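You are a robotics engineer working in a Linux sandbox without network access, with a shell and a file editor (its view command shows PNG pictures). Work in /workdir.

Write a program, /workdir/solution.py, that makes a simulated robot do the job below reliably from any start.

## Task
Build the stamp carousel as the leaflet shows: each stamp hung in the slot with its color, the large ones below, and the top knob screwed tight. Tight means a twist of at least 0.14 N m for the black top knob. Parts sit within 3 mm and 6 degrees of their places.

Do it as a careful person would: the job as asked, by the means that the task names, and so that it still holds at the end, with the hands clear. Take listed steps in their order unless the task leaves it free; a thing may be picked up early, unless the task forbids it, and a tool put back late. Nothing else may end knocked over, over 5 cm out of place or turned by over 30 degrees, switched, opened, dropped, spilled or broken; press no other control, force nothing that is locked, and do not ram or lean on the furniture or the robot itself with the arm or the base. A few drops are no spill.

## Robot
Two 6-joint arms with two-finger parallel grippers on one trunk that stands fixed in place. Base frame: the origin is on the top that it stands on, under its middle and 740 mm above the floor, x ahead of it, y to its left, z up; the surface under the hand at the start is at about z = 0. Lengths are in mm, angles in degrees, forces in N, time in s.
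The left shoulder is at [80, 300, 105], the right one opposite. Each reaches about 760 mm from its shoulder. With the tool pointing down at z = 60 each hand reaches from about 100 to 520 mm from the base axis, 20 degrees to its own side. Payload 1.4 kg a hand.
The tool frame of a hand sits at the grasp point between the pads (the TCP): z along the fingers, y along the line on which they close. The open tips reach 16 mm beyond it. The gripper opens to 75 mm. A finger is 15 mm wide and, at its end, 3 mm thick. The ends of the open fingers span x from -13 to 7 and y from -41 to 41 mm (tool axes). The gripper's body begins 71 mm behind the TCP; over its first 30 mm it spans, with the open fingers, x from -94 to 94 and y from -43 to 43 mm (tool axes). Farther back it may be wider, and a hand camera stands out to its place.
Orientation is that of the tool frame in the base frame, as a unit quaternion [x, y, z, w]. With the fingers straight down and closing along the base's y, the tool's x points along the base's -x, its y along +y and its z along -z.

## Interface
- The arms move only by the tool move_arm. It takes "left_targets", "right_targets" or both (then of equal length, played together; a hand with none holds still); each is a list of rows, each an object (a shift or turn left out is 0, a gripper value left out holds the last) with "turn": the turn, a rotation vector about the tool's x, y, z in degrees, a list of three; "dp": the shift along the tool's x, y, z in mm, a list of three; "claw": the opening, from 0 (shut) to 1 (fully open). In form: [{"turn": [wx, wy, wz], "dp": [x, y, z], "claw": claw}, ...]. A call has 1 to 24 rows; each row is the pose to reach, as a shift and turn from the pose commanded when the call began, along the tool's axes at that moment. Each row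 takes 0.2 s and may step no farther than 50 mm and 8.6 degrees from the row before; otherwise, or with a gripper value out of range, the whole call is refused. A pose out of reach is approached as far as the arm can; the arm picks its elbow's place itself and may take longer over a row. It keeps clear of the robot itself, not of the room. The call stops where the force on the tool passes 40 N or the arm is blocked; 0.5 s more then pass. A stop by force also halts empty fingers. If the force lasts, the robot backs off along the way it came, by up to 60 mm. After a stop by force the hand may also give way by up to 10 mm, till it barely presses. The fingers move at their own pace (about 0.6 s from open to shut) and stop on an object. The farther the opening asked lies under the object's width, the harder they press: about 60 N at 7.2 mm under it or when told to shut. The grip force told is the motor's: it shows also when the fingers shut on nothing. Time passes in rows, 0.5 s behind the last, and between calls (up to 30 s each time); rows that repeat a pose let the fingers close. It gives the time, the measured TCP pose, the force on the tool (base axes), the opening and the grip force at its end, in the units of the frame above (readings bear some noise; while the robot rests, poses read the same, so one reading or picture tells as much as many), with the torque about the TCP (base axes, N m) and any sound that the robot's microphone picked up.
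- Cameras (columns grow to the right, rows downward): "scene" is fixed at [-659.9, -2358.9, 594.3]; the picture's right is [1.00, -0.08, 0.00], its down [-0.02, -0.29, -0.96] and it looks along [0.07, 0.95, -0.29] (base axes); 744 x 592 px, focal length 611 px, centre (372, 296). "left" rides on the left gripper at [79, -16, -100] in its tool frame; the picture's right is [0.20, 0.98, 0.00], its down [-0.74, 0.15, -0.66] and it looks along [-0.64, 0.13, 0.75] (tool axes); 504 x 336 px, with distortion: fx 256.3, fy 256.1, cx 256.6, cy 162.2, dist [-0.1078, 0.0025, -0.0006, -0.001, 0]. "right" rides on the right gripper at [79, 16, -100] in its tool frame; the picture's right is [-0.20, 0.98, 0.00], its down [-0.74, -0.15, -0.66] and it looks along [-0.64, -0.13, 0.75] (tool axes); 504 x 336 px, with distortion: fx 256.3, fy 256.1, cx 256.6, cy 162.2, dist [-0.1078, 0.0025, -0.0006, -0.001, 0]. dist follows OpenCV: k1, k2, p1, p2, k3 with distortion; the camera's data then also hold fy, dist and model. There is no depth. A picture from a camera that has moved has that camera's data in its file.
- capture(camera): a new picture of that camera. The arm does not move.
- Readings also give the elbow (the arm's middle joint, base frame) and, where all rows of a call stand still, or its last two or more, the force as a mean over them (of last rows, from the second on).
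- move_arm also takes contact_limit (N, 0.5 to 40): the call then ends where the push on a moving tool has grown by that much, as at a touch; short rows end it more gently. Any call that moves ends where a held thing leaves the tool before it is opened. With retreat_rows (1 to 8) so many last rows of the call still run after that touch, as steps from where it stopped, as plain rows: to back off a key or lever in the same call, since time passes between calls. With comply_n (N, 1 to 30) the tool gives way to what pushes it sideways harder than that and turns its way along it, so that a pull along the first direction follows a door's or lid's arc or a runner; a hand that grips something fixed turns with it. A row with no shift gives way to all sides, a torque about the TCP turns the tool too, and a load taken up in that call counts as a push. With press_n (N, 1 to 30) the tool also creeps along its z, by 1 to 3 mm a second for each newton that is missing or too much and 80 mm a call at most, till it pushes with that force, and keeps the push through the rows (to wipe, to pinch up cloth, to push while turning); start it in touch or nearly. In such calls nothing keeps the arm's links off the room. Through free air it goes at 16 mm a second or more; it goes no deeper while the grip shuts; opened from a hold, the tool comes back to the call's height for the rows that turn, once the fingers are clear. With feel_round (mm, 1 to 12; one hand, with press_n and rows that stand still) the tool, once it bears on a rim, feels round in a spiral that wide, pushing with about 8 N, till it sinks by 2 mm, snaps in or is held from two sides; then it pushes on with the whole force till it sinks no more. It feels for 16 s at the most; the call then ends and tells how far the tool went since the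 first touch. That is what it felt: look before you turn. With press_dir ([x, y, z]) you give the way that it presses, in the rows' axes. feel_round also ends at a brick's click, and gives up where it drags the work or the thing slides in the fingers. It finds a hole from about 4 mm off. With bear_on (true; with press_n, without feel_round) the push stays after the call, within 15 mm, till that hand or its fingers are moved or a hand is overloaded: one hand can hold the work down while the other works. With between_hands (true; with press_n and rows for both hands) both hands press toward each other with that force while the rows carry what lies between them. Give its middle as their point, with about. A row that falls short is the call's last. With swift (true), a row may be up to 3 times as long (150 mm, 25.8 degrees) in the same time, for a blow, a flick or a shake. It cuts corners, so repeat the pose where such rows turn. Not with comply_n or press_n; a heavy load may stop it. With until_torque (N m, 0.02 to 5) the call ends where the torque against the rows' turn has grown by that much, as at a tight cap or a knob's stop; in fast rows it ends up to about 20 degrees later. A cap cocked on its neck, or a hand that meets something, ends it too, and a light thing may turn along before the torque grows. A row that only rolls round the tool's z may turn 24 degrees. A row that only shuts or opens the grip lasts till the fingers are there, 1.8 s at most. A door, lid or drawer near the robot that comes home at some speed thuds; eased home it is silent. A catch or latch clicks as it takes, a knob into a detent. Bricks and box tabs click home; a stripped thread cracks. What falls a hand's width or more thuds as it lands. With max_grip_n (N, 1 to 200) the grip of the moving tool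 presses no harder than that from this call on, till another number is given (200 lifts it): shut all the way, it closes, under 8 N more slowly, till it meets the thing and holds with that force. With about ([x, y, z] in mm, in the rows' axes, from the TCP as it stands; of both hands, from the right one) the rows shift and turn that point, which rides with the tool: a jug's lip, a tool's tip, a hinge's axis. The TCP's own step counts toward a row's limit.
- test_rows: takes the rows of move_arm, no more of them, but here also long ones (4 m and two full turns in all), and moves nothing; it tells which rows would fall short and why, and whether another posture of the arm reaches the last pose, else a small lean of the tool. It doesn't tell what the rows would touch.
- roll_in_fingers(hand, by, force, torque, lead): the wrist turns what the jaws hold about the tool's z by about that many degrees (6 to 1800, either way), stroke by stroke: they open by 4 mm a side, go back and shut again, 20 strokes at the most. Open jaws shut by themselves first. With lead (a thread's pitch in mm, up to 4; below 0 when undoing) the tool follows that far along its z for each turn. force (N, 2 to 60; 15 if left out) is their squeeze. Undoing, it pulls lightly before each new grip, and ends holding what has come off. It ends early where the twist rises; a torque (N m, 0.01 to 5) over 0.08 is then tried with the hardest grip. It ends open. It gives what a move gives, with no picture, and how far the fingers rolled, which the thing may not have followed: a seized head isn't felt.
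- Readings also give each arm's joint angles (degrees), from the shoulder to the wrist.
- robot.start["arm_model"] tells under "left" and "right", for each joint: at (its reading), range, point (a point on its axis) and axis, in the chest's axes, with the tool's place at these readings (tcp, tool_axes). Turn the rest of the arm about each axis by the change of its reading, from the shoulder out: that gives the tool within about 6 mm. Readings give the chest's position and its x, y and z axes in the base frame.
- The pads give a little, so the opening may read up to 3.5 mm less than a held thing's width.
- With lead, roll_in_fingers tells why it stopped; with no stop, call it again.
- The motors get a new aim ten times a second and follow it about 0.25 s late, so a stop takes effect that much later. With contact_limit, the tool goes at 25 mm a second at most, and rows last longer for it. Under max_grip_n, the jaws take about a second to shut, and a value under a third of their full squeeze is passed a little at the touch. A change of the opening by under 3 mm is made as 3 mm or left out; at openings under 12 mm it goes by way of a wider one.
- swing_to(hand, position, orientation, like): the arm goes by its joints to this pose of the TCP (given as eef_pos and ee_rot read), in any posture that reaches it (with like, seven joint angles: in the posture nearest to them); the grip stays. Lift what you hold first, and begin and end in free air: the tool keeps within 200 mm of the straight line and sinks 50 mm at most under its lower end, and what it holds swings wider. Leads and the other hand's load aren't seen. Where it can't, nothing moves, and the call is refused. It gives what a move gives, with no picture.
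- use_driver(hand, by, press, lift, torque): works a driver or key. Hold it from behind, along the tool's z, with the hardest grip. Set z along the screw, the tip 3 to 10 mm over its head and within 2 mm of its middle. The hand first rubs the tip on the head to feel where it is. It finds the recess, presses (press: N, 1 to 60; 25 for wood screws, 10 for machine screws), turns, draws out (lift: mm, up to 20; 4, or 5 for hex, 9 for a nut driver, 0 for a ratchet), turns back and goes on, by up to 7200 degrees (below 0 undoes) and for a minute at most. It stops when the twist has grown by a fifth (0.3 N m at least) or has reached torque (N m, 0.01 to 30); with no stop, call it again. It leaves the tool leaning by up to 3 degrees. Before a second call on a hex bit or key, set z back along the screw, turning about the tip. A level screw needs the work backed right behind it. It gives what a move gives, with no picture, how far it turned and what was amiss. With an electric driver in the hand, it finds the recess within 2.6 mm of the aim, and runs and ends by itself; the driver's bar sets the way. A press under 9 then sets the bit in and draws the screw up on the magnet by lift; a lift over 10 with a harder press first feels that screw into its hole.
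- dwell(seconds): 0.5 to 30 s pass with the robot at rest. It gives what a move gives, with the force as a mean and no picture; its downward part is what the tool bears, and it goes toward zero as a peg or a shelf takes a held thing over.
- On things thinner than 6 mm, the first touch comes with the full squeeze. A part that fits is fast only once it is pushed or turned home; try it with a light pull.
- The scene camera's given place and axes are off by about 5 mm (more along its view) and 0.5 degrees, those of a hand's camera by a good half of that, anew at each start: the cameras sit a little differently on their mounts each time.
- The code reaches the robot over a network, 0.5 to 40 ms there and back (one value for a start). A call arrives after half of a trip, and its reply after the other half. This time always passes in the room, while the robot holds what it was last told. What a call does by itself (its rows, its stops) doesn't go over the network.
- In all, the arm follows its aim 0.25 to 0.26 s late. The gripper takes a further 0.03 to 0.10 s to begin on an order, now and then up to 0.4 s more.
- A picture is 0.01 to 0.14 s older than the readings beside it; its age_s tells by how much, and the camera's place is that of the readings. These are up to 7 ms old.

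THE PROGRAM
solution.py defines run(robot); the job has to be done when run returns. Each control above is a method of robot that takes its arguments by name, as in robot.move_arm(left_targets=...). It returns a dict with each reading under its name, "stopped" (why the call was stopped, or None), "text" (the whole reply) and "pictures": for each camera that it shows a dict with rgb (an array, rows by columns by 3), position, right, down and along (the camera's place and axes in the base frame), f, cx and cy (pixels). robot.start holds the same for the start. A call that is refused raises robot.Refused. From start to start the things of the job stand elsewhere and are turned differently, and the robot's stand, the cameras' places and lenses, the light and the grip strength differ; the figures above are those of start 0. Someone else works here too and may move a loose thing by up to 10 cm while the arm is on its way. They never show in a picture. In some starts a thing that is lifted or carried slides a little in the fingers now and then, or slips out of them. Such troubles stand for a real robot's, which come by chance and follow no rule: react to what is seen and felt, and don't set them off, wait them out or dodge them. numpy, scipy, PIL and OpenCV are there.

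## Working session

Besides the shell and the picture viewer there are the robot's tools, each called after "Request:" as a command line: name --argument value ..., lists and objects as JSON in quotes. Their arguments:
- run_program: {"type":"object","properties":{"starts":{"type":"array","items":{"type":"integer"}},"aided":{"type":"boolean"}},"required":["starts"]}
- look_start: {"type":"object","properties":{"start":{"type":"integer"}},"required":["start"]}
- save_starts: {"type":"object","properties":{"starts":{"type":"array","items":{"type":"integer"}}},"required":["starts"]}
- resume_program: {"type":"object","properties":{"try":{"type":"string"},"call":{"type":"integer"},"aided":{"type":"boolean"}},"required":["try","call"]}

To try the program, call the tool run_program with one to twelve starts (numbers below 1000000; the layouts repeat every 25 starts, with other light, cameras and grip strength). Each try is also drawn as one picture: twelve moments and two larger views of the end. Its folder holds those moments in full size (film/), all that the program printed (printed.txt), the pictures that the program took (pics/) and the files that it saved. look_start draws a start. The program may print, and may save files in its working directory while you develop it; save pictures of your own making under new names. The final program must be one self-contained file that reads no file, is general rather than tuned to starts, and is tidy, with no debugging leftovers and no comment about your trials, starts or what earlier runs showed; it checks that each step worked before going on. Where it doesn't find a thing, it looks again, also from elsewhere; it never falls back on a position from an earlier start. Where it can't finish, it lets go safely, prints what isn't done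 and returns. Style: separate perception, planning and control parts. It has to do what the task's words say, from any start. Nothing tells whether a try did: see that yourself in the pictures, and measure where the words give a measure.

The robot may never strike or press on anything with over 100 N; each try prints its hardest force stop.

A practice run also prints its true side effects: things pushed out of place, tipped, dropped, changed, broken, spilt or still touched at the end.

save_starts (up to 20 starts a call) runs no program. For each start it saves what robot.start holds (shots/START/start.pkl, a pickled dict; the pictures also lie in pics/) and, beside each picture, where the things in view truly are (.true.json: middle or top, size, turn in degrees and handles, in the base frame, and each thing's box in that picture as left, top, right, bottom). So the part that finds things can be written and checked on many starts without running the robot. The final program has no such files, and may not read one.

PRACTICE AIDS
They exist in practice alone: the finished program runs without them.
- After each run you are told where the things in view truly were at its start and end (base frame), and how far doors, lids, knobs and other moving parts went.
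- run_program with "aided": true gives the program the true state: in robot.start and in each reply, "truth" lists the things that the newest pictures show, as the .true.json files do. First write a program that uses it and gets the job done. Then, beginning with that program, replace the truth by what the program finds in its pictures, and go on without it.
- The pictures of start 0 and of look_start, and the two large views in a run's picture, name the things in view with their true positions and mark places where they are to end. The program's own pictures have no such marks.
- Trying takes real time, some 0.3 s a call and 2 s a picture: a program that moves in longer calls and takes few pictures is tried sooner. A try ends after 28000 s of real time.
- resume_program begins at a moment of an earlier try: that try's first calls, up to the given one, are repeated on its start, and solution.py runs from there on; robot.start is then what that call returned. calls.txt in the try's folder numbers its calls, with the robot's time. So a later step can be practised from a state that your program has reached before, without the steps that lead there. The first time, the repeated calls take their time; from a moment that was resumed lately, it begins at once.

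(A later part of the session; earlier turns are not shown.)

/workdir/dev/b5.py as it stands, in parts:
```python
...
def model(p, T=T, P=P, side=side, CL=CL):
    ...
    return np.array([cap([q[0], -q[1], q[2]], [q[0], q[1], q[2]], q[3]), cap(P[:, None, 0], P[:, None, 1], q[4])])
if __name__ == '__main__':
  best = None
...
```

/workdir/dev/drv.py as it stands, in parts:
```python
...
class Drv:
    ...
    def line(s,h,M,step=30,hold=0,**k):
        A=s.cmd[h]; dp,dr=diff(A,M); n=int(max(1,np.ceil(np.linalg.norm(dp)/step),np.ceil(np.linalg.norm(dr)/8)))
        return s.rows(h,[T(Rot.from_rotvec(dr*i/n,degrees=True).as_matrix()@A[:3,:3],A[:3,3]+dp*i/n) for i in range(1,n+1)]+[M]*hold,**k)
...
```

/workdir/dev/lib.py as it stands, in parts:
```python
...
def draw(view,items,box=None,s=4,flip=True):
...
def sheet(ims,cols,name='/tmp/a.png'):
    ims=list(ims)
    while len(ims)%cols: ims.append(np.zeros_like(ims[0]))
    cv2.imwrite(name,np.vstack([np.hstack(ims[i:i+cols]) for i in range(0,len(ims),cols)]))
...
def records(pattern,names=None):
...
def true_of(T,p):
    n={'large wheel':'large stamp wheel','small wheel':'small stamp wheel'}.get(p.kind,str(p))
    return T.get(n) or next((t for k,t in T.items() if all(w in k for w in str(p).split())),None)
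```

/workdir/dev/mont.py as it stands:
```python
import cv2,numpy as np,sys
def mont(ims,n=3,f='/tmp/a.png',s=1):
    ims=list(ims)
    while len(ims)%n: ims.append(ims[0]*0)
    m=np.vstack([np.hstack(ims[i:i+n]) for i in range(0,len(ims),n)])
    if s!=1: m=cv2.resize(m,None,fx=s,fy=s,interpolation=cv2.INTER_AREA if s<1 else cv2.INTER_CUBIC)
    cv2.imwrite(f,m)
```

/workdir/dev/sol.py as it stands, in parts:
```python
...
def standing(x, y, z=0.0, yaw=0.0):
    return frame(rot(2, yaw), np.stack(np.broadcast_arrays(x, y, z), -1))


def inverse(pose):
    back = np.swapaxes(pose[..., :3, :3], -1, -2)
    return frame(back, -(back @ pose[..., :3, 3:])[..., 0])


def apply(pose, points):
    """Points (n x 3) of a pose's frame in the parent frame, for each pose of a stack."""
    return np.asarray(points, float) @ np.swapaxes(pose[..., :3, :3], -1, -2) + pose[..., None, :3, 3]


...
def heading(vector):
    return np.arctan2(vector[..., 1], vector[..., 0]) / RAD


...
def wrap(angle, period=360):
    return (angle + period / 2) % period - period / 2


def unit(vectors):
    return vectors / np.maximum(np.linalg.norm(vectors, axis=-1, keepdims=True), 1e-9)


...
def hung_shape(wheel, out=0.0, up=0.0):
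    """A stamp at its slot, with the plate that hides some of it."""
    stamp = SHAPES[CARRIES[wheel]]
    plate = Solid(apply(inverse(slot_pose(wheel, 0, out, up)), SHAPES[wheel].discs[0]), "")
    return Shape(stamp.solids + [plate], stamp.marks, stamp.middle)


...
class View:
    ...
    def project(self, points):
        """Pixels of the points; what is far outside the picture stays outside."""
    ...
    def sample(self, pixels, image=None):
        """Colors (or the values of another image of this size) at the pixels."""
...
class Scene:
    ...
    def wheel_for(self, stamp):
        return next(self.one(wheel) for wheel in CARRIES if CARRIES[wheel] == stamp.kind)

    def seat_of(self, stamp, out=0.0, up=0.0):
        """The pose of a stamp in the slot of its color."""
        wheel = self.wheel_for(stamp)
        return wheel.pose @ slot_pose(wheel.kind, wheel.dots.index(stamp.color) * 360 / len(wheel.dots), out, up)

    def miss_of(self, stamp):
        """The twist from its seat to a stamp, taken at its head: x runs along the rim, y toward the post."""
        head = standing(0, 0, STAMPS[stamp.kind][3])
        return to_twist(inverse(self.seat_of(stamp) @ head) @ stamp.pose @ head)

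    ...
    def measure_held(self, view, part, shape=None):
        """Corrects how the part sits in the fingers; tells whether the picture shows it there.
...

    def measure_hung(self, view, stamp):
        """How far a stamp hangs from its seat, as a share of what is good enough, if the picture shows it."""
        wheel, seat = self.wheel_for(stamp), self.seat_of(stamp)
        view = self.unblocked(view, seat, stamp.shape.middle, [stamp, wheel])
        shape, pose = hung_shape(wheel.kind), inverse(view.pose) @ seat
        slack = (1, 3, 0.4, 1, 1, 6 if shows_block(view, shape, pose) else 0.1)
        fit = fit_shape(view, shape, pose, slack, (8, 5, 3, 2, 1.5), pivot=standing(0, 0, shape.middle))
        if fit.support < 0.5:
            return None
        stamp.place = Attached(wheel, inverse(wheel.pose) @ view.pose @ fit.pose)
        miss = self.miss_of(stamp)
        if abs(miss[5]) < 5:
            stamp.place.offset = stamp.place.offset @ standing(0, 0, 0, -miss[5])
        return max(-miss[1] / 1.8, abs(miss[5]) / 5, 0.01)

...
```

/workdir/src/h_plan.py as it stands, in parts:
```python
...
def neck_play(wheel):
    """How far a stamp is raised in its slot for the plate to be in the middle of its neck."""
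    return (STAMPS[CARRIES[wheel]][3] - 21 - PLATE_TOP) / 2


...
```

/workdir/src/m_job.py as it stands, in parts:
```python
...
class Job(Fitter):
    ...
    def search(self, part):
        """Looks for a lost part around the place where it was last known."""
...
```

```bash
cd /workdir/dev; cat > s1.py <<'EOF'
import re, sys, glob, collections
import numpy as np
for d in [x for r in sys.argv[1:] for x in sorted(glob.glob(f'/workdir/runs/{r}_*'))]:
    ev = collections.defaultdict(list); cur = None
    for l in open(d + '/trace.txt'):
        m = re.search(r'\] (TAKE|SLOT|TURN|TABLE|POST) (\w+) (\w+ \w+ stamp)?.*tilt (-?\d+) way \d ang (-?[\d.]+)', l)
        if m: cur = m.group(3); act = m.group(1); ev[cur].append(f'| {act[:2]}{m.group(2)[0]}' + (f' t{m.group(4)}' if act != 'TAKE' else '') + (f' a{m.group(5)}' if act == 'TURN' else '')); continue
        if not cur: continue
        if m := re.search(r'held (\w+).* n (\d+).*yawerr (-?\d+)', l): ev[cur].append(f'e{m.group(3)}' + ('?' if m.group(1) == 'False' else ''))
        elif m := re.search(r'slot \[(.*)\]', l): v = np.array(m.group(1).split(), float); ev[cur].append(f's{v[5]:.0f}') if abs(v[1]) < 15 else 0
        elif m := re.search(r'hung .*n (\d+) x\d+ \[(.*)\] TRUE yaw (-?\d+) out (-?[\d.]+)', l): v = np.array(m.group(2).split(), float); ev[cur].append(f'H[{m.group(3)} {m.group(4)}/{-v[1]:.1f}]')
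    print(d)
    for k, v in ev.items():
        if k: print(f'{k[:10]:10}', ' '.join(v))
EOF
python3 s1.py 032
```

```text
/workdir/runs/032_start202
small red  | TAl e-0 | TAl t41 e-0 | TAr e1 | SLr t25 e-0 e-1 s-0 H[-1 -0.1/-0.5] | TUr t33 a-90 H[-1 -0.7/-0.6] e-0 s-9 H[0 -0.3/-0.8]
large gree | TAl e0 | SLl t25 e1 e-0 s-0 H[-1 0.1/-0.3]
large teal | TAl e-1 | SLl t25 e-1 e0 s2 H[1 0.5/-1.1] | TUr t25 a-60 H[1 0.2/-0.1] e-1 s-2 H[-1 0.6/-0.2]
large pink | TAl e2 | SLl t30 e1 e2 s-3 H[-1 -0.3/-1.5]
large yell | TAr e1 | SLr t30 e-0 e-0 s1 H[0 0.5/0.3]
large oran | TAr e-1 | SLr t12 e0 e1 s-2 H[-1 0.4/-0.8] | TUr t25 a-105 H[-1 -0.3/-0.1] e1 s-3 H[-2 -0.4/-0.5]
large red  | TAr e-0 | SLr t25 e-0 e0 s-2 H[1 1.0/-0.8]
large blue | TAl e-0 | SLl t25 e-1 e-0 s0 | TUr t25 a0.0 H[0 1.5/0.5] | TUr t25 a-75 H[0 1.5/0.3] e-1 s-3 H[1 0.0/-0.5]
large purp | TAl e1 | SLl t26 e-3 e-2 s1 H[3 0.1/-0.3]
small gree | TAr e-0 | SLr t27 | SLr t27 e1 e1? s1 H[3 -0.4/0.4] | TUr t25 a45 H[3 -0.4/-0.3] e-3 s2 H[2 -1.2/-0.3]
small blue | TAr e-5 | SLr t25 e-45 e-45 s-0 H[-15 319.6/-0.6] | TUr t40 a-75 H[9 320.6/-0.3] e155 s-1 H[24 319.8/-0.3]
small oran | TAr e-2 | SLr t32 e-3 e-3 s-0 H[2 -0.6/-0.2]
small blac | TAr e-3 | SLr t40 e-1 e-3 s-1 H[2 -0.5/-0.8]
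small yell | TAr e0 | SLr t48 e-4 e-5 s-0 H[4 72.4/-0.1]
/workdir/runs/032_start203
/workdir/runs/032_start206
small yell | TAr | TAr | TAr t11 | TAr | SLr t25 s-2
large oran | TAr e-1 | SLr t25 e-1 e-2 s-1 H[1 2.3/-0.0]
large teal | TAl e-1 | SLl t33 e-3 e-0 s0 H[-3 -0.6/-1.6]
large purp | TAl e-1 | SLl t25 e-1 e-1 s0 H[0 -0.1/0.3]
large pink | TAl e-2 | SLl t12 e-1 e-1 s-1 H[-2 -0.3/-0.2] | TUr t25 a60 H[-2 -0.3/-0.1] e1 s0 H[-3 -0.4/-0.1]
large yell | TAl e-2 | SLl t25 e-2 e-2 s-0 H[0 0.2/-0.3]
large red  | TAr e-2 | SLr t25 e-3 e1 s5 H[-1 -0.2/-0.7]
large gree | TAl e5 | SLl t30 e2 e-2 s-2 H[1 1.2/-1.8] | TUr t25 a75 H[1 1.2/0.2] e-1 s2 H[-2 -0.4/-0.7]
large blue | TAl e-2 | SLl t12 e-0 e0 s-0 H[-2 -0.1/-0.0]
small oran | TAr e-3 | SLr t32 e-1 e-1 s-0 H[-1 -0.5/-0.3] | TUl t33 a-60 H[-1 -0.5/-0.2] e-2 s-1 H[0 -1.3/-0.1]
small blue | TAr e-1 | SLr t25 e-2 e-1 s1 H[0 -0.7/-1.7]
small blac | TAl e0 | SLl t41 e-3 e-7 s-4 H[6 -1.2/-0.5] | TUl t33 a0.0 H[6 -1.2/0.3]
small gree | TAr | TAr | TAr | TAr | TAr e-1 | TAr t-30 e-1 | TAr e-1 | SLr t34 e-2 e-3 s-0 H[0 0.2/-0.3]
small red  | TAr e-3 | TAr t53 e-5 | TAr e-5 | SLr t25 e-4 e-4 s-1 H[1 -0.3/-0.4]
/workdir/runs/032_start207
large teal | TAl e-0 | TAl t25 e2 | TAl e-1 | SLl t25 e-1 e-1 s-0 H[1 -0.3/-0.1]
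large gree | TAl e0 | SLl t25 e-0 e-0 s-0 H[0 0.5/-1.6] | TUl t25 a120 H[0 -0.4/-0.4] e1 s3 H[2 -0.8/-0.3]
large purp | TAl e1 | SLl t33 e1 e-1 s0 H[2 -0.3/-1.6]
large pink | TAl e-3 | SLl t11 e1 e1 s0 H[0 -0.6/0.4] | TUl t25 a-15 H[0 -0.6/-0.0] e0 s-0 H[0 0.1/-0.5]
large yell | TAl e-1 | SLl t25 e0 e0 s-0 H[0 -0.3/-0.5] | TUl t25 a75 H[0 -0.1/-0.3] e0 s3 H[3 -0.4/-0.8]
large blue | TAl e1 | SLl t12 e2 e2 s1 H[1 0.3/-0.5]
large red  | TAl e-0 | SLl t22 e-1 e-1 s-1 H[1 6.0/5.0]
large oran | TAl e2 | SLl t-0 e-0 e-0 s1 H[0 0.0/-0.3]
small blac | TAl e2 | SLl t25 e0 e1 s1 H[0 -0.3/0.2] | TUl t25 a75 H[0 -1.2/0.2] e5 s-1 H[-4 -0.1/0.2]
small red  | TAl e-0 | SLl t25 e1 e1 s-0 H[-3 -0.5/0.3]
small blue | TAl e-2 | SLl t24 e-1 e-0 s0 H[2 -0.3/-0.5] | TUl t40 a60 H[2 -0.3/-0.2] e-2 s3 H[5 -0.7/-0.4]
small oran | TAl e-0 | SLl t33 e-1 e-1 s0 H[1 -0.4/-0.2]
small yell | TAl e1 | SLl t34 e-108 e-109 s0 H[-11 115.5/0.5]
small gree | TAl e1 | SLl t34 e1 e-1 s-2 H[2 0.1/-1.1]
```

```bash
cd /workdir/dev; cat lib.py; cat pv.py; ls ../runs/032_start207/pics | head -5
```

```text
import glob,pickle,os,sys
import numpy as np
np.set_printoptions(precision=2,suppress=True,linewidth=170)
for _f in sorted(glob.glob('/workdir/src/[a-y]_*.py')): exec(compile(open(_f).read(),_f,'exec'))
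from mont import mont
def draw(view,items,box=None,s=4,flip=True):
    im=np.clip((view.rgb[...,::-1]/255)**.8*255,0,255).astype(np.uint8)
    if box is None: x0,y0,w,h=0,0,504,336
    else: x0,y0,w,h=[int(b) for b in box]
    im=cv2.warpAffine(im,np.array([[s,0,-x0*s],[0,s,-y0*s]],float),(int(w*s),int(h*s)),flags=cv2.INTER_CUBIC)
    for shape,pose,col in items:
        for p in outline(view,shape,pose).pixels:
            cv2.circle(im,tuple(np.rint((p-[x0,y0])*s*16).astype(int)),16 if s>2 else 6,col,-1,cv2.LINE_AA,4)
    return cv2.rotate(im,cv2.ROTATE_180) if flip else im
def around(view,shape,pose,size=330,pad=10):
    p=np.concatenate([view.project(apply(pose,s.points)) for s in shape.solids+shape.marks]); c=(p.min(0)+p.max(0))/2; w=int((p.max(0)-p.min(0)).max()+2*pad)
    return cv2.resize(draw(view,[(shape,pose,(255,255,0))],(c[0]-w/2,c[1]-w/2,w,w),size/w),(size,size))
def load(start,run='018'):
    D,T=pickle.load(open(f'/workdir/runs/{run}_start{start}/survey.pkl','rb')); M=Map()
    V=[View(d['picture'],M.models[d['hand']],d['joints'],d['sense'],d['opening']) for d in D]
    return M,V,T
def sheet(ims,cols,name='/tmp/a.png'):
    ims=list(ims)
    while len(ims)%cols: ims.append(np.zeros_like(ims[0]))
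    cv2.imwrite(name,np.vstack([np.hstack(ims[i:i+cols]) for i in range(0,len(ims),cols)]))
class _Rec: pass
sys.modules['sol']=sys.modules[__name__]
def picture(run,index):
    import json
    fs=[f for f in sorted(glob.glob(run+'/pics/*.png'),key=lambda f:int(f.split('/')[-1].split('_')[0])) if not f.split('/')[-1].startswith('000')]
    f=fs[index-1]; d=json.load(open(f[:-3]+'json')); d['rgb']=cv2.imread(f)[...,::-1]; return d
def records(pattern,names=None):
    for run in sorted(glob.glob(f'/workdir/runs/{pattern}')):
        if not os.path.exists(run+'/rec.pkl'): continue
        f=open(run+'/rec.pkl','rb')
        while True:
            try: name,index,hand,joints,sense,opening,S,k,flag,truth=pickle.load(f)
            except EOFError: break
            if names and name not in names: continue
            for q in S.parts: q.shape=SHAPES[q.kind]
            yield dict(run=run,name=name,index=index,S=S,part=S.parts[k],flag=flag,truth=truth,view=lambda a=(run,index),b=(S.map.models[hand],joints,sense,opening):View(picture(*a),*b))
def true_of(T,p):
    n={'large wheel':'large stamp wheel','small wheel':'small stamp wheel'}.get(p.kind,str(p))
    return T.get(n) or next((t for k,t in T.items() if all(w in k for w in str(p).split())),None)
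import sys,glob,cv2,numpy as np
run=glob.glob(f'/workdir/runs/{sys.argv[1]}*')[0]
fs=[f for f in sorted(glob.glob(run+'/pics/*.png'),key=lambda f:int(f.split('/')[-1].split('_')[0])) if not f.split('/')[-1].startswith('000')]
args=sys.argv[2:]; cols=3; s=1
if args[0].startswith('c'): cols=int(args[0][1:]); args=args[1:]
if args[0].startswith('s'): s=float(args[0][1:]); args=args[1:]
ims=[]
for a in args:
    im=cv2.rotate(cv2.imread(fs[int(a)-1]),cv2.ROTATE_180); im=(255*(im/255)**.8).astype(np.uint8)
    im=cv2.resize(im,None,fx=s,fy=s,interpolation=cv2.INTER_CUBIC if s>=1 else cv2.INTER_AREA)
    cv2.putText(im,'p'+a+fs[int(a)-1].split('_')[-1][0],(4,14),0,.5,(0,0,255),1); ims.append(im)
while len(ims)%cols: ims.append(ims[0]*0)
cv2.imwrite('/tmp/a.png',np.vstack([np.hstack(ims[i:i+cols]) for i in range(0,len(ims),cols)]))
000_left.json
000_left.png
000_right.json
000_right.png
000_scene.json
```

```bash
cd /workdir/dev; cat > h1.py <<'EOF'
from lib import *
def true_rel(T, S, p):
    t, w = true_of(T, p), true_of(T, S.wheel_for(p))
    if not (t and w): return None
    d = np.subtract(t['centre'], w['centre']); n = WHEELS[S.wheel_for(p).kind]
    o = np.hypot(*d[:2]) - n[0] + SEAT_INSET
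    return (wrap(t['yaw'] - 90 - w['yaw'], 360 / n[1]), o) if abs(o) < 8 else None
if __name__ == '__main__':
    ims = []
    for r in records('032_start20[67]', ['measure_hung']):
        S, p = r['S'], r['part']; tr = true_rel(r['truth'], S, p)
        if not tr: continue
        v = r['view'](); w = S.wheel_for(p); pose = inverse(v.pose) @ S.seat_of(p) @ standing(0, 0, 0, tr[0])
        c = v.project(apply(pose, [[0, 0, 30]]))[0]
        im = draw(v, [], (c[0] - 45, c[1] - 45, 90, 90), 2.8); cv2.putText(im, f"{r['index']} {tr[0]:.0f}", (2, 14), 0, .5, (0, 255, 255), 1); ims.append(im)
    print(len(ims), r['truth'][str(p)]); sheet(ims[::2][:20], 5)
EOF
python3 h1.py
```

```text
43 {'name': 'small green stamp', 'centre': [288.0, 421.0, 153.0], 'size': [25.0, 19.0, 58.0], 'yaw': -66.0, 'tilt': 0, 'foot_top_z': [124.0, 182.0]}
```

View /tmp/a.png

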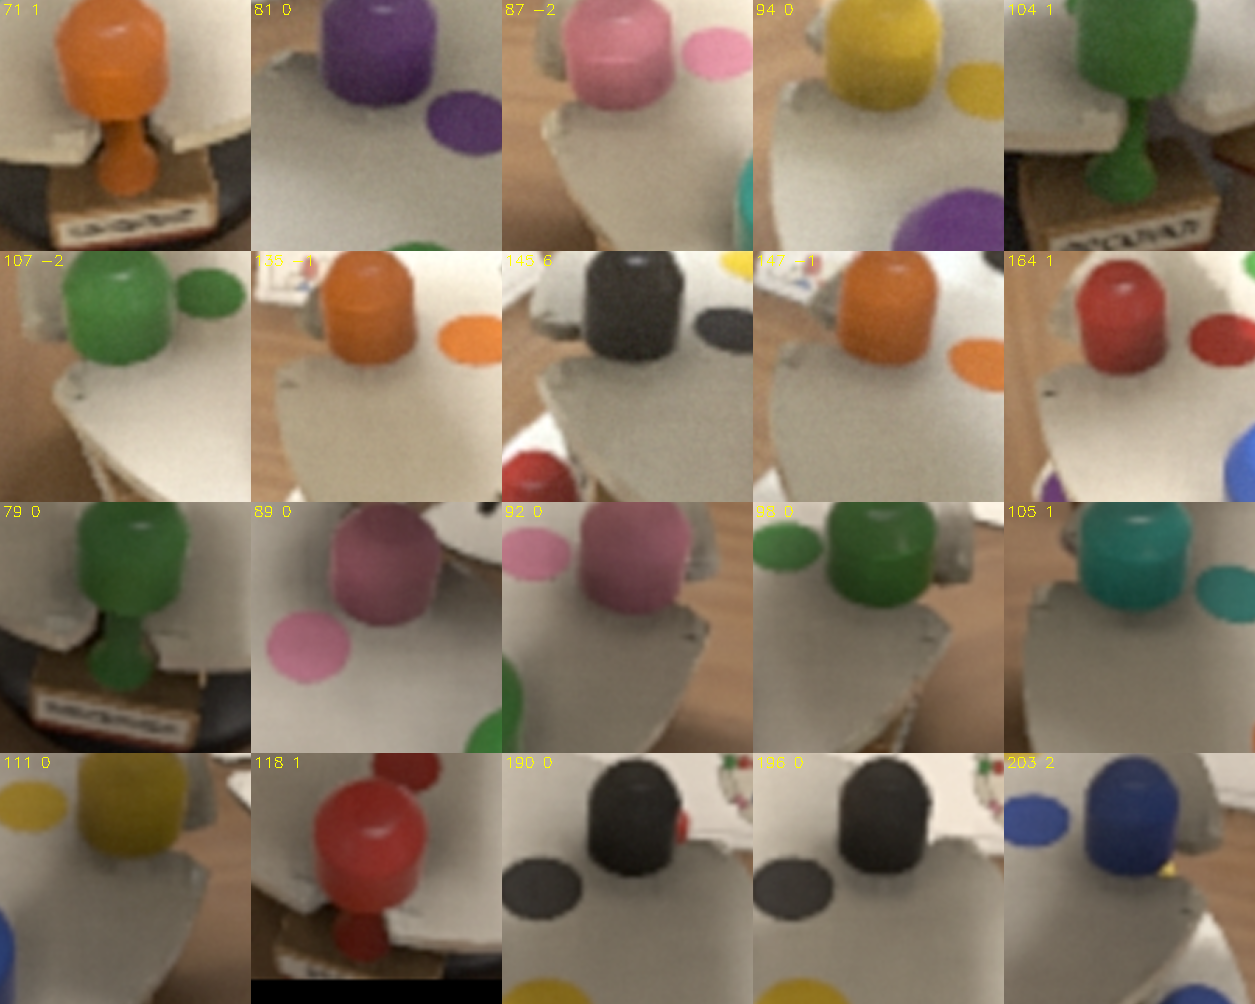

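```bash
cd /workdir/dev; cat > h2.py <<'EOF'
from lib import *
import collections
for run in sys.argv[1:]:
    ser = collections.defaultdict(list); last = {}
    for r in records(run):
        T = r['truth']
        for n, t in T.items():
            if not n.endswith('stamp'): continue
            w = T.get(n.split()[0] + ' stamp wheel')
            if not w or w['centre'][2] < 90: continue
            R = WHEELS[n.split()[0] + ' wheel']; d = np.subtract(t['centre'], w['centre']); o = np.hypot(*d[:2]) - R[0] + 18
            a = wrap(heading(d) - w['yaw'], 360 / R[1])
            if abs(o) > 7 or abs(d[2] + 21) > 4.5 or abs(a) > 3: continue
            ser[n].append((r['index'], wrap(t['yaw'] - 90 - w['yaw'], 360 / R[1]), o, w['tilt']))
    print(run)
    for n, s in ser.items():
        s = np.array(s); parts = np.array_split(s, 9)
        print(f'{n[:10]:10}', ' '.join(f'{p[0,0]:.0f}:{np.median(p[:,1]):.0f}/{np.median(p[:,2]):.1f}' for p in parts if len(p)))
EOF
python3 h2.py 032_start207 032_start206 032_start202
```

```text
032_start207
large gree 79:0/-0.7 94:2/-1.3 105:2/-1.0 117:4/-0.1 182:4/-0.1 196:5/-0.1 208:5/-0.1 220:5/-0.1 238:4/-0.1
large purp 84:2/-1.2 96:2/-0.4 108:2/-0.5 144:0/-0.5 185:0/-0.5 197:0/-0.5 210:0/-0.4 221:0/-0.4 239:0/-0.4
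large pink 89:0/-0.4 99:0/-1.1 111:0/-0.5 147:1/-0.4 188:1/-0.4 199:2/-0.4 211:1/-0.4 222:1/-0.3 240:1/-0.3
large yell 97:0/-0.4 108:3/-0.6 118:1/-0.2 180:1/-0.2 193:1/-0.2 203:1/-0.2 213:1/-0.1 224:1/-0.1 241:1/-0.1
large teal 105:1/-0.8 114:5/0.5 173:5/0.5 188:5/0.5 197:5/0.6 207:5/0.6 216:5/0.7 228:5/0.7 243:5/1.3
large blue 110:1/-0.5 118:-1/2.5 179:-1/2.5 191:-1/2.5 200:-1/2.5 209:-1/2.5 218:-1/2.6 230:-1/2.6 244:-1/2.6
large red  118:1/6.2 177:1/6.2 189:1/6.2 197:1/5.5 205:1/5.5 213:1/5.6 220:1/5.6 232:1/5.6 245:1/5.6
large oran 148:0/-0.5 184:0/-0.5 193:0/-0.5 201:1/-0.5 208:1/-0.5 215:1/-0.4 222:1/-0.4 234:1/-0.4 246:1/-0.4
small blac 190:0/-0.8 196:-4/-0.6 203:-4/-1.0 209:-4/-1.0 215:-6/0.6 221:-5/0.6 230:-5/0.6 240:-5/0.6 249:-6/0.6
small red  195:-6/-1.0 201:-6/-0.5 206:-6/-0.1 212:-6/-0.1 216:-7/-1.4 222:-7/-1.4 231:-7/-1.4 240:-7/-1.4 249:-7/-1.4
small blue 203:2/-0.8 208:2/-0.8 212:2/-0.8 219:2/-0.6 223:2/-0.6 230:2/-0.6 237:2/-0.6 244:2/-0.6 251:2/-0.6
small oran 208:1/-0.9 212:0/-0.8 216:-2/0.6 220:-1/0.6 226:-1/0.6 233:-1/0.6 240:-1/0.6 246:-2/0.6 252:-2/0.6
small gree 221:2/-0.4 225:2/-0.4 230:2/-0.4 234:2/-0.4 238:2/-0.4 242:2/-0.4 246:2/-0.7 250:2/-0.7 254:2/-0.7
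032_start206
large oran 71:1/1.7 84:1/1.5 97:1/2.1 109:0/2.5 127:0/2.5 142:0/2.5 154:1/2.1 171:1/2.1 188:0/2.5
large teal 76:-4/-0.6 88:-4/0.5 100:-4/0.4 112:-4/0.4 131:-4/0.4 144:-4/1.0 155:-4/1.0 172:-4/1.0 189:-4/0.7
large purp 81:0/-0.2 92:0/-0.3 104:-1/-0.2 116:-1/-0.1 134:-1/-0.1 145:-1/-0.6 157:-1/-0.6 173:-1/-0.6 189:-1/-0.6
large pink 86:-3/-0.8 97:-3/-0.3 107:-3/-0.1 122:-3/-0.1 137:-3/-0.1 147:-3/-0.6 160:-3/-0.6 175:-3/-0.6 190:-4/0.3
large yell 94:0/-0.4 104:-1/-0.2 115:-1/0.4 132:-1/0.4 143:-1/0.1 152:-1/0.1 164:-1/0.1 177:-1/0.1 192:-1/-0.5
large red  99:-1/-0.7 108:-2/-0.6 121:-2/-0.6 135:-2/-0.1 145:-2/0.1 154:-2/0.1 166:-2/0.1 178:-2/0.1 193:-2/-0.5
large gree 104:-2/-0.6 114:-2/-0.2 129:-2/-0.2 139:-2/-0.2 148:-2/-0.6 158:-2/-0.6 169:-2/-0.6 180:-2/-0.6 194:-2/-0.2
large blue 112:-2/-0.6 125:-2/-0.6 136:-2/-0.1 144:-2/-0.1 152:-2/-0.1 162:-2/-0.1 172:-2/-0.1 182:-2/-0.1 195:-3/-0.2
small oran 135:-1/-1.0 142:-0/-0.5 147:0/-1.8 154:0/-1.0 163:0/0.3 171:0/0.3 178:0/-0.4 188:0/-0.4 198:0/-0.3
small blue 140:0/-1.2 146:2/-0.3 152:2/-1.1 159:2/-1.1 166:1/-1.8 175:0/-1.8 181:0/-1.8 190:0/-1.8 199:1/-2.4
small blac 145:6/-1.7 149:7/0.2 155:7/0.2 163:7/0.9 170:7/0.9 177:7/0.6 184:7/0.6 192:7/0.9 200:7/0.9
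small red  164:1/-0.8 169:1/-0.8 175:1/-0.9 178:2/-1.0 183:2/-1.0 188:1/-1.0 193:1/-1.0 198:1/-1.0 203:1/-1.7
small gree 178:0/-0.3 181:0/-0.3 185:0/-0.3 189:0/-0.5 193:0/-1.6 196:1/-1.6 199:0/-0.8 202:0/-0.8 205:0/-0.8
032_start202
large gree 64:-1/-1.1 77:-1/-1.2 90:0/0.7 101:2/-0.2 117:2/-0.2 131:1/0.5 143:1/0.5 156:2/0.6 174:1/0.0
large teal 69:1/-0.1 82:-0/-0.3 93:-1/-0.6 105:0/0.5 122:0/0.5 133:-1/0.5 145:-1/0.5 157:0/0.6 175:0/0.7
large pink 74:-2/-1.1 86:-2/0.2 98:-1/0.5 108:-1/0.5 124:-1/0.5 136:-1/0.5 147:-1/0.6 158:-1/0.6 176:-1/0.7
large yell 79:0/-0.2 90:4/-0.2 101:5/-0.2 114:5/-0.2 128:5/-0.2 138:5/-0.2 149:5/-0.1 159:5/-0.1 177:5/-0.7
large oran 84:-1/-0.1 94:-2/-0.9 104:-2/-0.5 119:-2/-0.5 130:-2/-0.5 141:-2/-0.5 150:-1/-0.4 161:-1/-0.4 178:-2/0.6
large red  92:2/0.0 101:2/0.5 111:2/0.5 124:2/0.5 134:2/-0.2 143:2/-0.2 152:3/-0.1 164:2/-0.1 180:2/0.7
large blue 100:1/-0.5 108:1/-0.5 122:1/-0.5 131:1/-0.5 140:1/-0.5 148:1/-0.5 156:1/-0.4 167:1/-0.4 181:1/-0.3
large purp 108:3/-0.4 120:3/-0.4 128:2/-0.4 136:2/-0.4 143:2/-0.4 151:3/-0.3 158:3/-0.3 171:3/-0.3 183:3/-0.1
small red  124:-1/-0.6 130:-1/-1.0 137:-1/-1.2 143:0/-0.8 151:1/-0.7 157:0/-0.4 165:0/-0.4 175:0/-0.0 185:1/-0.0
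small gree 129:2/-1.7 136:2/-0.9 142:2/-0.3 148:1/-0.4 153:3/-0.1 159:2/0.4 168:2/0.4 177:3/1.2 186:3/0.8
small oran 142:2/-1.3 146:2/-1.1 151:4/-0.8 156:4/-1.0 160:4/0.0 167:4/0.0 174:3/0.0 181:3/-1.0 188:4/0.0
small blac 150:2/-1.0 153:4/-1.2 157:4/-0.4 161:4/-0.4 167:4/-0.4 173:4/-0.4 179:4/-1.2 185:4/-0.9 190:5/-0.9
```

```bash
cd /workdir/dev; cat > h3.py <<'EOF'
from lib import *
run, a, b, size = sys.argv[1], int(sys.argv[2]), int(sys.argv[3]), sys.argv[4]
seen = set()
for r in records(run):
    if not a <= r['index'] <= b or r['index'] in seen: continue
    seen.add(r['index']); T = r['truth']; w = T[size + ' stamp wheel']; out = []
    for n, t in T.items():
        if n.endswith('stamp') and n.startswith(size):
            R = WHEELS[size + ' wheel']; d = np.subtract(t['centre'], w['centre']); o = np.hypot(*d[:2]) - R[0] + 18
            if abs(o) < 9 and abs(d[2] + 21) < 15: out.append(f"{n[6:8]}@{heading(d):.0f} {wrap(t['yaw'] - 90 - w['yaw'], 360 / R[1]):.0f}/{o:.1f}/{d[2]:.0f}")
    print(r['index'], r['name'][8:], str(r['part'])[:10], w['centre'], w['yaw'], w['tilt'], ' | '.join(out))
EOF
python3 h3.py 032_start207 110 119 large; python3 h3.py 032_start202 84 96 large;  python3 h3.py 032_start207 194 217 small
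```

```text
110 wheel large whee [335.0, 440.0, 98.0] 156.0 1 bl@-160 1/-0.2/-23 | ye@-114 0/-0.6/-23 | pu@-69 2/0.1/-24 | gr@-24 2/-1.5/-24 | pi@21 0/-1.1/-23 | te@67 1/-1.0/-23
111 wheel large whee [335.0, 440.0, 98.0] 156.0 1 bl@-160 1/-0.2/-23 | ye@-114 0/-0.6/-23 | pu@-69 2/0.1/-24 | gr@-24 2/-1.5/-24 | pi@21 0/-1.1/-23 | te@67 1/-1.0/-23
112 held large yell [336.0, 440.0, 98.0] -132.0 1 bl@-88 0/-0.5/-22 | ye@-42 3/1.3/-18 | pu@3 2/-0.4/-23 | gr@47 2/-0.1/-23 | pi@92 0/-0.4/-24 | te@138 1/-0.8/-24
113 wheel large whee [336.0, 440.0, 98.0] -135.0 0 bl@-91 1/-0.5/-23 | ye@-44 3/-0.9/-23 | pu@0 2/-0.5/-23 | gr@45 2/-0.2/-23 | pi@90 0/-0.5/-23 | te@135 1/-0.2/-23
114  large red  [336.0, 440.0, 98.0] -135.0 0 bl@-91 1/-0.5/-23 | ye@-44 3/-0.9/-23 | pu@0 2/-0.5/-23 | gr@45 2/-0.2/-23 | pi@90 0/-0.5/-23 | te@135 1/-0.2/-23
115 held large red  [336.0, 440.0, 98.0] -135.0 0 bl@-91 1/-0.5/-23 | ye@-44 3/-0.9/-23 | pu@0 2/-0.5/-23 | gr@45 2/-0.2/-23 | pi@90 0/-0.5/-23 | te@135 1/-0.2/-23
116 held large red  [336.0, 440.0, 98.0] -135.0 0 bl@-91 1/-0.5/-23 | ye@-44 3/-0.9/-23 | pu@0 2/-0.5/-23 | gr@45 2/-0.2/-23 | pi@90 0/-0.5/-23 | te@135 1/-0.2/-23
117 held large red  [336.0, 440.0, 98.0] -135.0 0 re@-135 1/4.0/-12 | bl@-91 1/-0.5/-23 | ye@-44 3/-0.9/-23 | pu@0 2/-0.5/-23 | gr@45 2/-0.2/-23 | pi@90 0/-0.5/-23 | te@135 1/-0.2/-23
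118 wheel large whee [336.0, 440.0, 98.0] -133.0 0 re@-133 1/5.5/-23 | bl@-88 -1/2.5/-23 | ye@-44 1/-0.2/-23 | pu@1 0/-0.5/-23 | gr@47 5/-0.1/-23 | pi@92 1/-0.4/-23 | te@138 5/0.6/-23
84 wheel large whee [335.0, -160.0, 98.0] -93.0 1 ye@-4 0/-0.3/-22 | gr@88 -1/-0.4/-24 | pi@132 -2/-0.8/-24 | te@176 1/-0.3/-24 | or@-137 -1/-0.1/-23
85 wheel large whee [335.0, -160.0, 98.0] -93.0 1 ye@-4 0/-0.3/-22 | gr@88 -1/-0.4/-24 | pi@132 -2/-0.8/-24 | te@176 1/-0.3/-24 | or@-137 -1/-0.1/-23
86 held large teal [335.0, -159.0, 98.0] -151.0 0 ye@-60 2/-0.0/-23 | gr@30 0/0.8/-23 | pi@75 -1/-0.1/-23 | te@119 -1/-1.0/-19 | or@166 0/-0.4/-23
87 wheel large whee [336.0, -160.0, 98.0] -148.0 0 ye@-57 1/-0.7/-23 | gr@33 -1/-0.2/-23 | pi@78 -2/0.1/-23 | te@122 -1/0.1/-23 | or@168 -1/0.1/-23
88  large red  [336.0, -160.0, 98.0] -148.0 0 ye@-57 1/-0.7/-23 | gr@33 -1/-0.2/-23 | pi@78 -2/0.1/-23 | te@122 -1/0.1/-23 | or@168 -1/0.1/-23
89 held large red  [336.0, -160.0, 98.0] -148.0 0 ye@-57 1/-0.7/-23 | gr@33 -1/-0.2/-23 | pi@78 -2/0.1/-23 | te@122 -1/0.1/-23 | or@168 -1/0.1/-23
90 held large red  [336.0, -160.0, 98.0] -148.0 0 ye@-57 1/-0.7/-23 | gr@33 -1/-0.2/-23 | pi@78 -2/0.1/-23 | te@122 -1/0.1/-23 | or@168 -1/0.1/-23
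91 held large red  [336.0, -160.0, 98.0] -148.0 0 re@-149 0/0.5/-10 | ye@-57 1/-0.7/-23 | gr@33 -1/-0.2/-23 | pi@78 -2/0.1/-23 | te@123 -1/-0.2/-23 | or@168 -1/0.1/-23
92 wheel large whee [335.0, -160.0, 98.0] -144.0 0 re@-143 1/0.5/-23 | ye@-53 2/-0.3/-23 | gr@37 0/0.5/-23 | pi@82 -1/0.2/-23 | te@127 0/-0.9/-23 | or@172 -1/-0.8/-23
93 wheel large whee [335.0, -160.0, 98.0] -144.0 0 re@-143 1/0.5/-23 | ye@-53 2/-0.3/-23 | gr@37 0/0.5/-23 | pi@82 -1/0.2/-23 | te@127 0/-0.9/-23 | or@172 -1/-0.8/-23
94 held large oran [336.0, -160.0, 98.0] 114.0 0 re@115 2/0.3/-23 | ye@-155 4/0.3/-23 | gr@-65 0/0.3/-23 | pi@-20 -2/0.7/-23 | te@25 -1/-1.1/-23 | or@69 -4/-0.8/-17
95 wheel large whee [336.0, -160.0, 98.0] 115.0 0 re@117 2/-0.2/-23 | ye@-153 4/-0.2/-23 | gr@-64 0/0.7/-23 | pi@-19 -2/0.4/-23 | te@26 -1/-0.6/-23 | or@71 -2/-0.9/-23
96  large blue [336.0, -160.0, 98.0] 115.0 0 re@117 2/-0.2/-23 | ye@-153 4/-0.2/-23 | gr@-64 0/0.7/-23 | pi@-19 -2/0.4/-23 | te@26 -1/-0.6/-23 | or@71 -2/-0.9/-23
194 held small red  [335.0, 440.0, 173.0] -51.0 0 bl@-51 0/-0.8/-20 | re@130 -1/-0.9/-14
195 wheel small whee [336.0, 439.0, 173.0] -49.0 0 bl@-49 0/-1.7/-20 | re@132 -3/-1.0/-20
196 wheel small whee [336.0, 439.0, 173.0] -49.0 0 bl@-49 0/-1.7/-20 | re@132 -3/-1.0/-20
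197 held small blac [335.0, 440.0, 173.0] 27.0 0 bl@29 -5/-0.5/-15 | re@-154 -6/-1.0/-20
198 wheel small whee [335.0, 440.0, 173.0] 27.0 0 bl@27 -4/-0.6/-20 | re@-153 -6/-0.6/-20
199  small blue [335.0, 440.0, 173.0] 27.0 0 bl@27 -4/-0.6/-20 | re@-153 -6/-0.6/-20
200 held small blue [335.0, 440.0, 173.0] 27.0 0 bl@27 -4/-0.6/-20 | re@-153 -6/-0.6/-20
201 held small blue [335.0, 440.0, 173.0] 27.0 0 bl@27 -4/-0.6/-20 | re@-153 -6/-0.6/-20
202 held small blue [335.0, 440.0, 173.0] 27.0 0 bl@27 -4/-0.6/-20 | re@-155 -6/-0.1/-20 | bl@-94 1/0.2/-13
203 wheel small whee [335.0, 440.0, 173.0] 26.0 0 bl@26 -4/-1.0/-20 | re@-156 -6/-0.5/-20 | bl@-94 2/-0.8/-20
204  small oran [335.0, 440.0, 173.0] 26.0 0 bl@26 -4/-1.0/-20 | re@-156 -6/-0.5/-20 | bl@-94 2/-0.8/-20
205 held small oran [335.0, 440.0, 173.0] 26.0 0 bl@26 -4/-1.0/-20 | re@-156 -6/-0.5/-20 | bl@-94 2/-0.8/-20
206 held small oran [335.0, 440.0, 173.0] 26.0 0 bl@26 -4/-1.0/-20 | re@-156 -6/-0.5/-20 | bl@-94 2/-0.8/-20
207 held small oran [335.0, 440.0, 173.0] 26.0 0 bl@26 -4/-1.0/-20 | or@86 1/0.2/-14 | re@-156 -6/-0.5/-20 | bl@-94 2/-0.8/-20
208 wheel small whee [335.0, 440.0, 173.0] 26.0 0 bl@26 -3/-1.0/-20 | or@87 1/-0.9/-20 | re@-155 -6/-0.1/-20 | bl@-94 2/-0.8/-20
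209  small yell [335.0, 440.0, 173.0] 26.0 0 bl@26 -3/-1.0/-20 | or@87 1/-0.9/-20 | re@-155 -6/-0.1/-20 | bl@-94 2/-0.8/-20
210 held small yell [335.0, 440.0, 173.0] 26.0 0 bl@26 -3/-1.0/-20 | or@87 1/-0.9/-20 | re@-155 -6/-0.1/-20 | bl@-94 2/-0.8/-20
211 held small yell [335.0, 440.0, 173.0] 26.0 0 bl@26 -3/-1.0/-20 | or@87 1/-0.9/-20 | re@-155 -6/-0.1/-20 | bl@-94 2/-0.8/-20
212 held small yell [335.0, 440.0, 173.0] 26.0 0 bl@26 -4/-1.0/-20 | or@86 0/-0.8/-20 | re@-155 -6/-0.1/-20 | bl@-94 2/-0.8/-20
213 wheel small whee [335.0, 440.0, 173.0] 26.0 0 bl@26 -4/-1.0/-20 | or@86 0/-0.8/-20 | re@-155 -6/-0.1/-20 | bl@-94 2/-0.8/-20
214 wheel small whee [335.0, 440.0, 173.0] 26.0 0 bl@26 -4/-1.0/-20 | or@86 0/-0.8/-20 | re@-155 -6/-0.1/-20 | bl@-94 2/-0.8/-20
215 held small blue [336.0, 440.0, 173.0] 82.0 0 bl@81 -5/0.6/-20 | or@141 -1/0.6/-20 | re@-99 -6/-1.4/-20 | bl@-36 6/-1.2/-16
216 wheel small whee [336.0, 440.0, 173.0] 83.0 0 bl@81 -6/0.6/-20 | or@141 -2/0.6/-20 | re@-99 -7/-1.4/-20 | bl@-36 5/-1.2/-16
217  small gree [336.0, 440.0, 173.0] 83.0 0 bl@81 -6/0.6/-20 | or@141 -2/0.6/-20 | re@-99 -7/-1.4/-20 | bl@-37 1/-0.6/-20
```

```bash
cd /workdir/dev; cat > h4.py <<'EOF'
from lib import *
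acc = {k: {'f': [], 'b': [], 'e': []} for k in STAMPS}
for r in records('032_start20[267]', ['measure_held']):
    S, p = r['S'], r['part']
    if p.kind not in STAMPS or r['flag'] or p.label < 2: continue
    v = r['view'](); back = inverse(v.model.mount)
    if not S.measure_held(v, p): continue
    pose = back @ p.place.offset; eye = unit(inverse(pose)[:3, 3]); hl, hw = STAMPS[p.kind][:2]
    u, z = np.meshgrid(np.arange(-24, 24, .1), np.arange(22, -6, -.1))
    if eye[1] < -0.5: key, pts = 'f', np.stack([u, 0 * u - hw, z], -1)
    elif eye[1] > 0.5: key, pts = 'b', np.stack([u, 0 * u + hw, z], -1)
    elif abs(eye[0]) > .55: key, pts = 'e', np.stack([0 * u + np.sign(eye[0]) * hl, u, z], -1)
    else: continue
    acc[p.kind][key].append(v.sample(v.project(apply(pose, pts.reshape(-1, 3))).reshape(u.shape + (2,))))
ims = []
for k in STAMPS:
    for key in 'fbe':
        a = acc[k][key]; print(k, key, len(a))
        im = np.clip(np.mean(a, 0)[..., ::-1] * 1.3, 0, 255).astype(np.uint8).copy() if a else np.zeros((280, 480, 3), np.uint8)
        for x in range(-20, 21, 5): cv2.line(im, (240 + 10 * x, 0), (240 + 10 * x, 8), (255, 255, 0))
        for zz in range(0, 21, 5): cv2.line(im, (0, 220 - 10 * zz), (10, 220 - 10 * zz), (255, 255, 0))
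        ims.append(im)
    m = np.mean(acc[k]['f'], 0)[..., 2]
    print('z', np.round(22 - np.arange(0, 280, 10) * .1), m[::10, 200:280].mean(1).round()); print('x', m[110:160, ::10].mean(0).round())
sheet(ims, 3)
EOF
python3 h4.py
```

```text
large stamp f 9
large stamp b 0
large stamp e 11
z [22. 21. 20. 19. 18. 17. 16. 15. 14. 13. 12. 11. 10.  9.  8.  7.  6.  5.  4.  3.  2.  1.  0. -1. -2. -3. -4. -5.] [ 50.  50.  51.  52.  56.  59.  61.  60.  61.  74.  96. 102.  95.  90.  82.  78.  84.  99. 100.  81.  56.  46.  51.  54.  53.  52.  52.  54.]
x [ 49.  49.  50.  52.  56.  63.  83. 107. 114. 107. 103.  98.  95.  88.  81.  86.  93.  83.  80.  92.  86.  84.  89.  92.  93.  86.  80.  87.  87.  85.  82.  84.  87.
  92.  97.  97.  96. 102. 110. 114. 109.  87.  59.  53.  55.  55.  54.  54.]
small stamp f 3
small stamp b 7
small stamp e 9
z [22. 21. 20. 19. 18. 17. 16. 15. 14. 13. 12. 11. 10.  9.  8.  7.  6.  5.  4.  3.  2.  1.  0. -1. -2. -3. -4. -5.] [ 61.  59.  57.  56.  55.  58.  66.  68.  64.  74.  96.  95.  80.  74.  70.  69.  79. 100.  99.  65.  31.  30.  57.  79.  83.  81.  81.  81.]
x [ 83.  83.  82.  82.  81.  81.  77.  68.  56.  45.  39.  37.  39.  52.  87.  99.  90.  86.  83.  82.  87.  77.  73.  74.  76.  75.  73.  74.  86.  88.  83.  84.  95.
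 106. 111.  98.  73.  58.  54.  55.  56.  55.  55.  54.  55.  55.  56.  57.]
```

View /tmp/a.png

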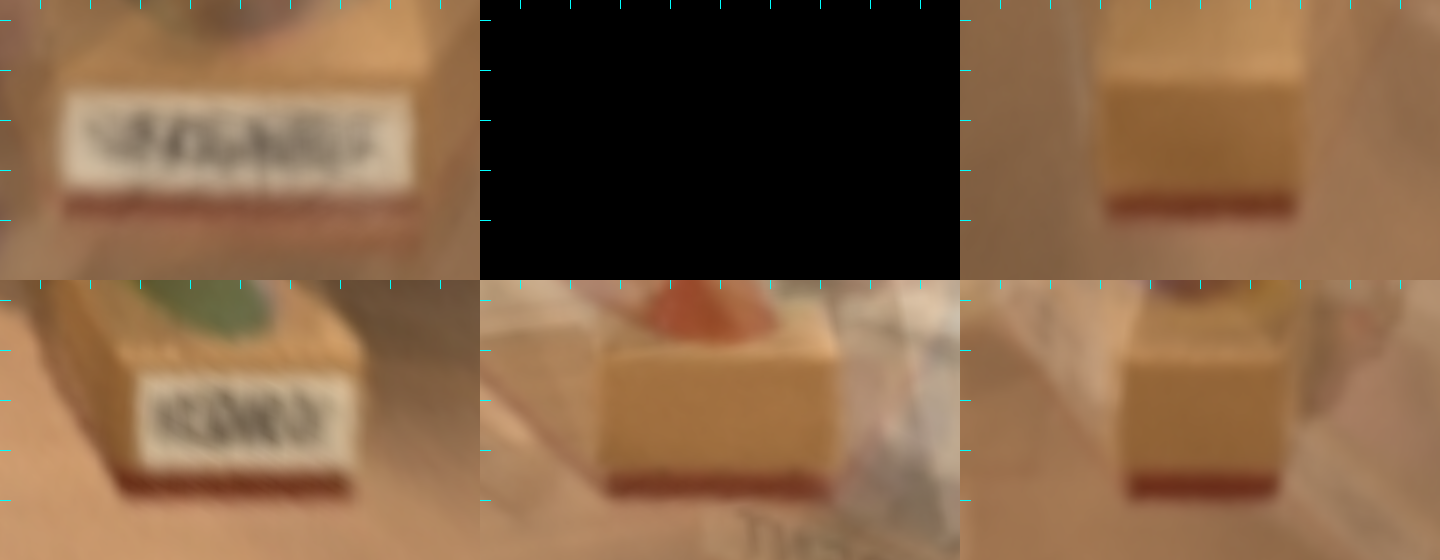

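```bash
cd /workdir/dev; cat > h5.py <<'EOF'
from lib import *
ims = []
for r in records(sys.argv[1], ['measure_held']):
    if r['index'] not in map(int, sys.argv[2:]): continue
    S, p = r['S'], r['part']; v = r['view'](); back = inverse(v.model.mount); w = S.wheel_for(p) if p.kind in STAMPS else None
    out = -S.miss_of(p)[1] if r['flag'] else 0
    shape = hung_shape(w.kind, SLOT_MOUTH if out > 20 else 0, neck_play(w.kind)) if r['flag'] else p.shape
    before = back @ p.place.offset; S.measure_held(v, p, shape); c = v.project(apply(before, [[0, 0, 30]]))[0]
    ims.append(draw(v, [(shape, before, (0, 255, 255)), (shape, back @ p.place.offset, (255, 255, 0))], (c[0] - 70, c[1] - 70, 140, 140), 3.2))
sheet(ims, 3)
EOF
python3 h5.py 032_start207 115 116 117
```

```text
(no output)
```

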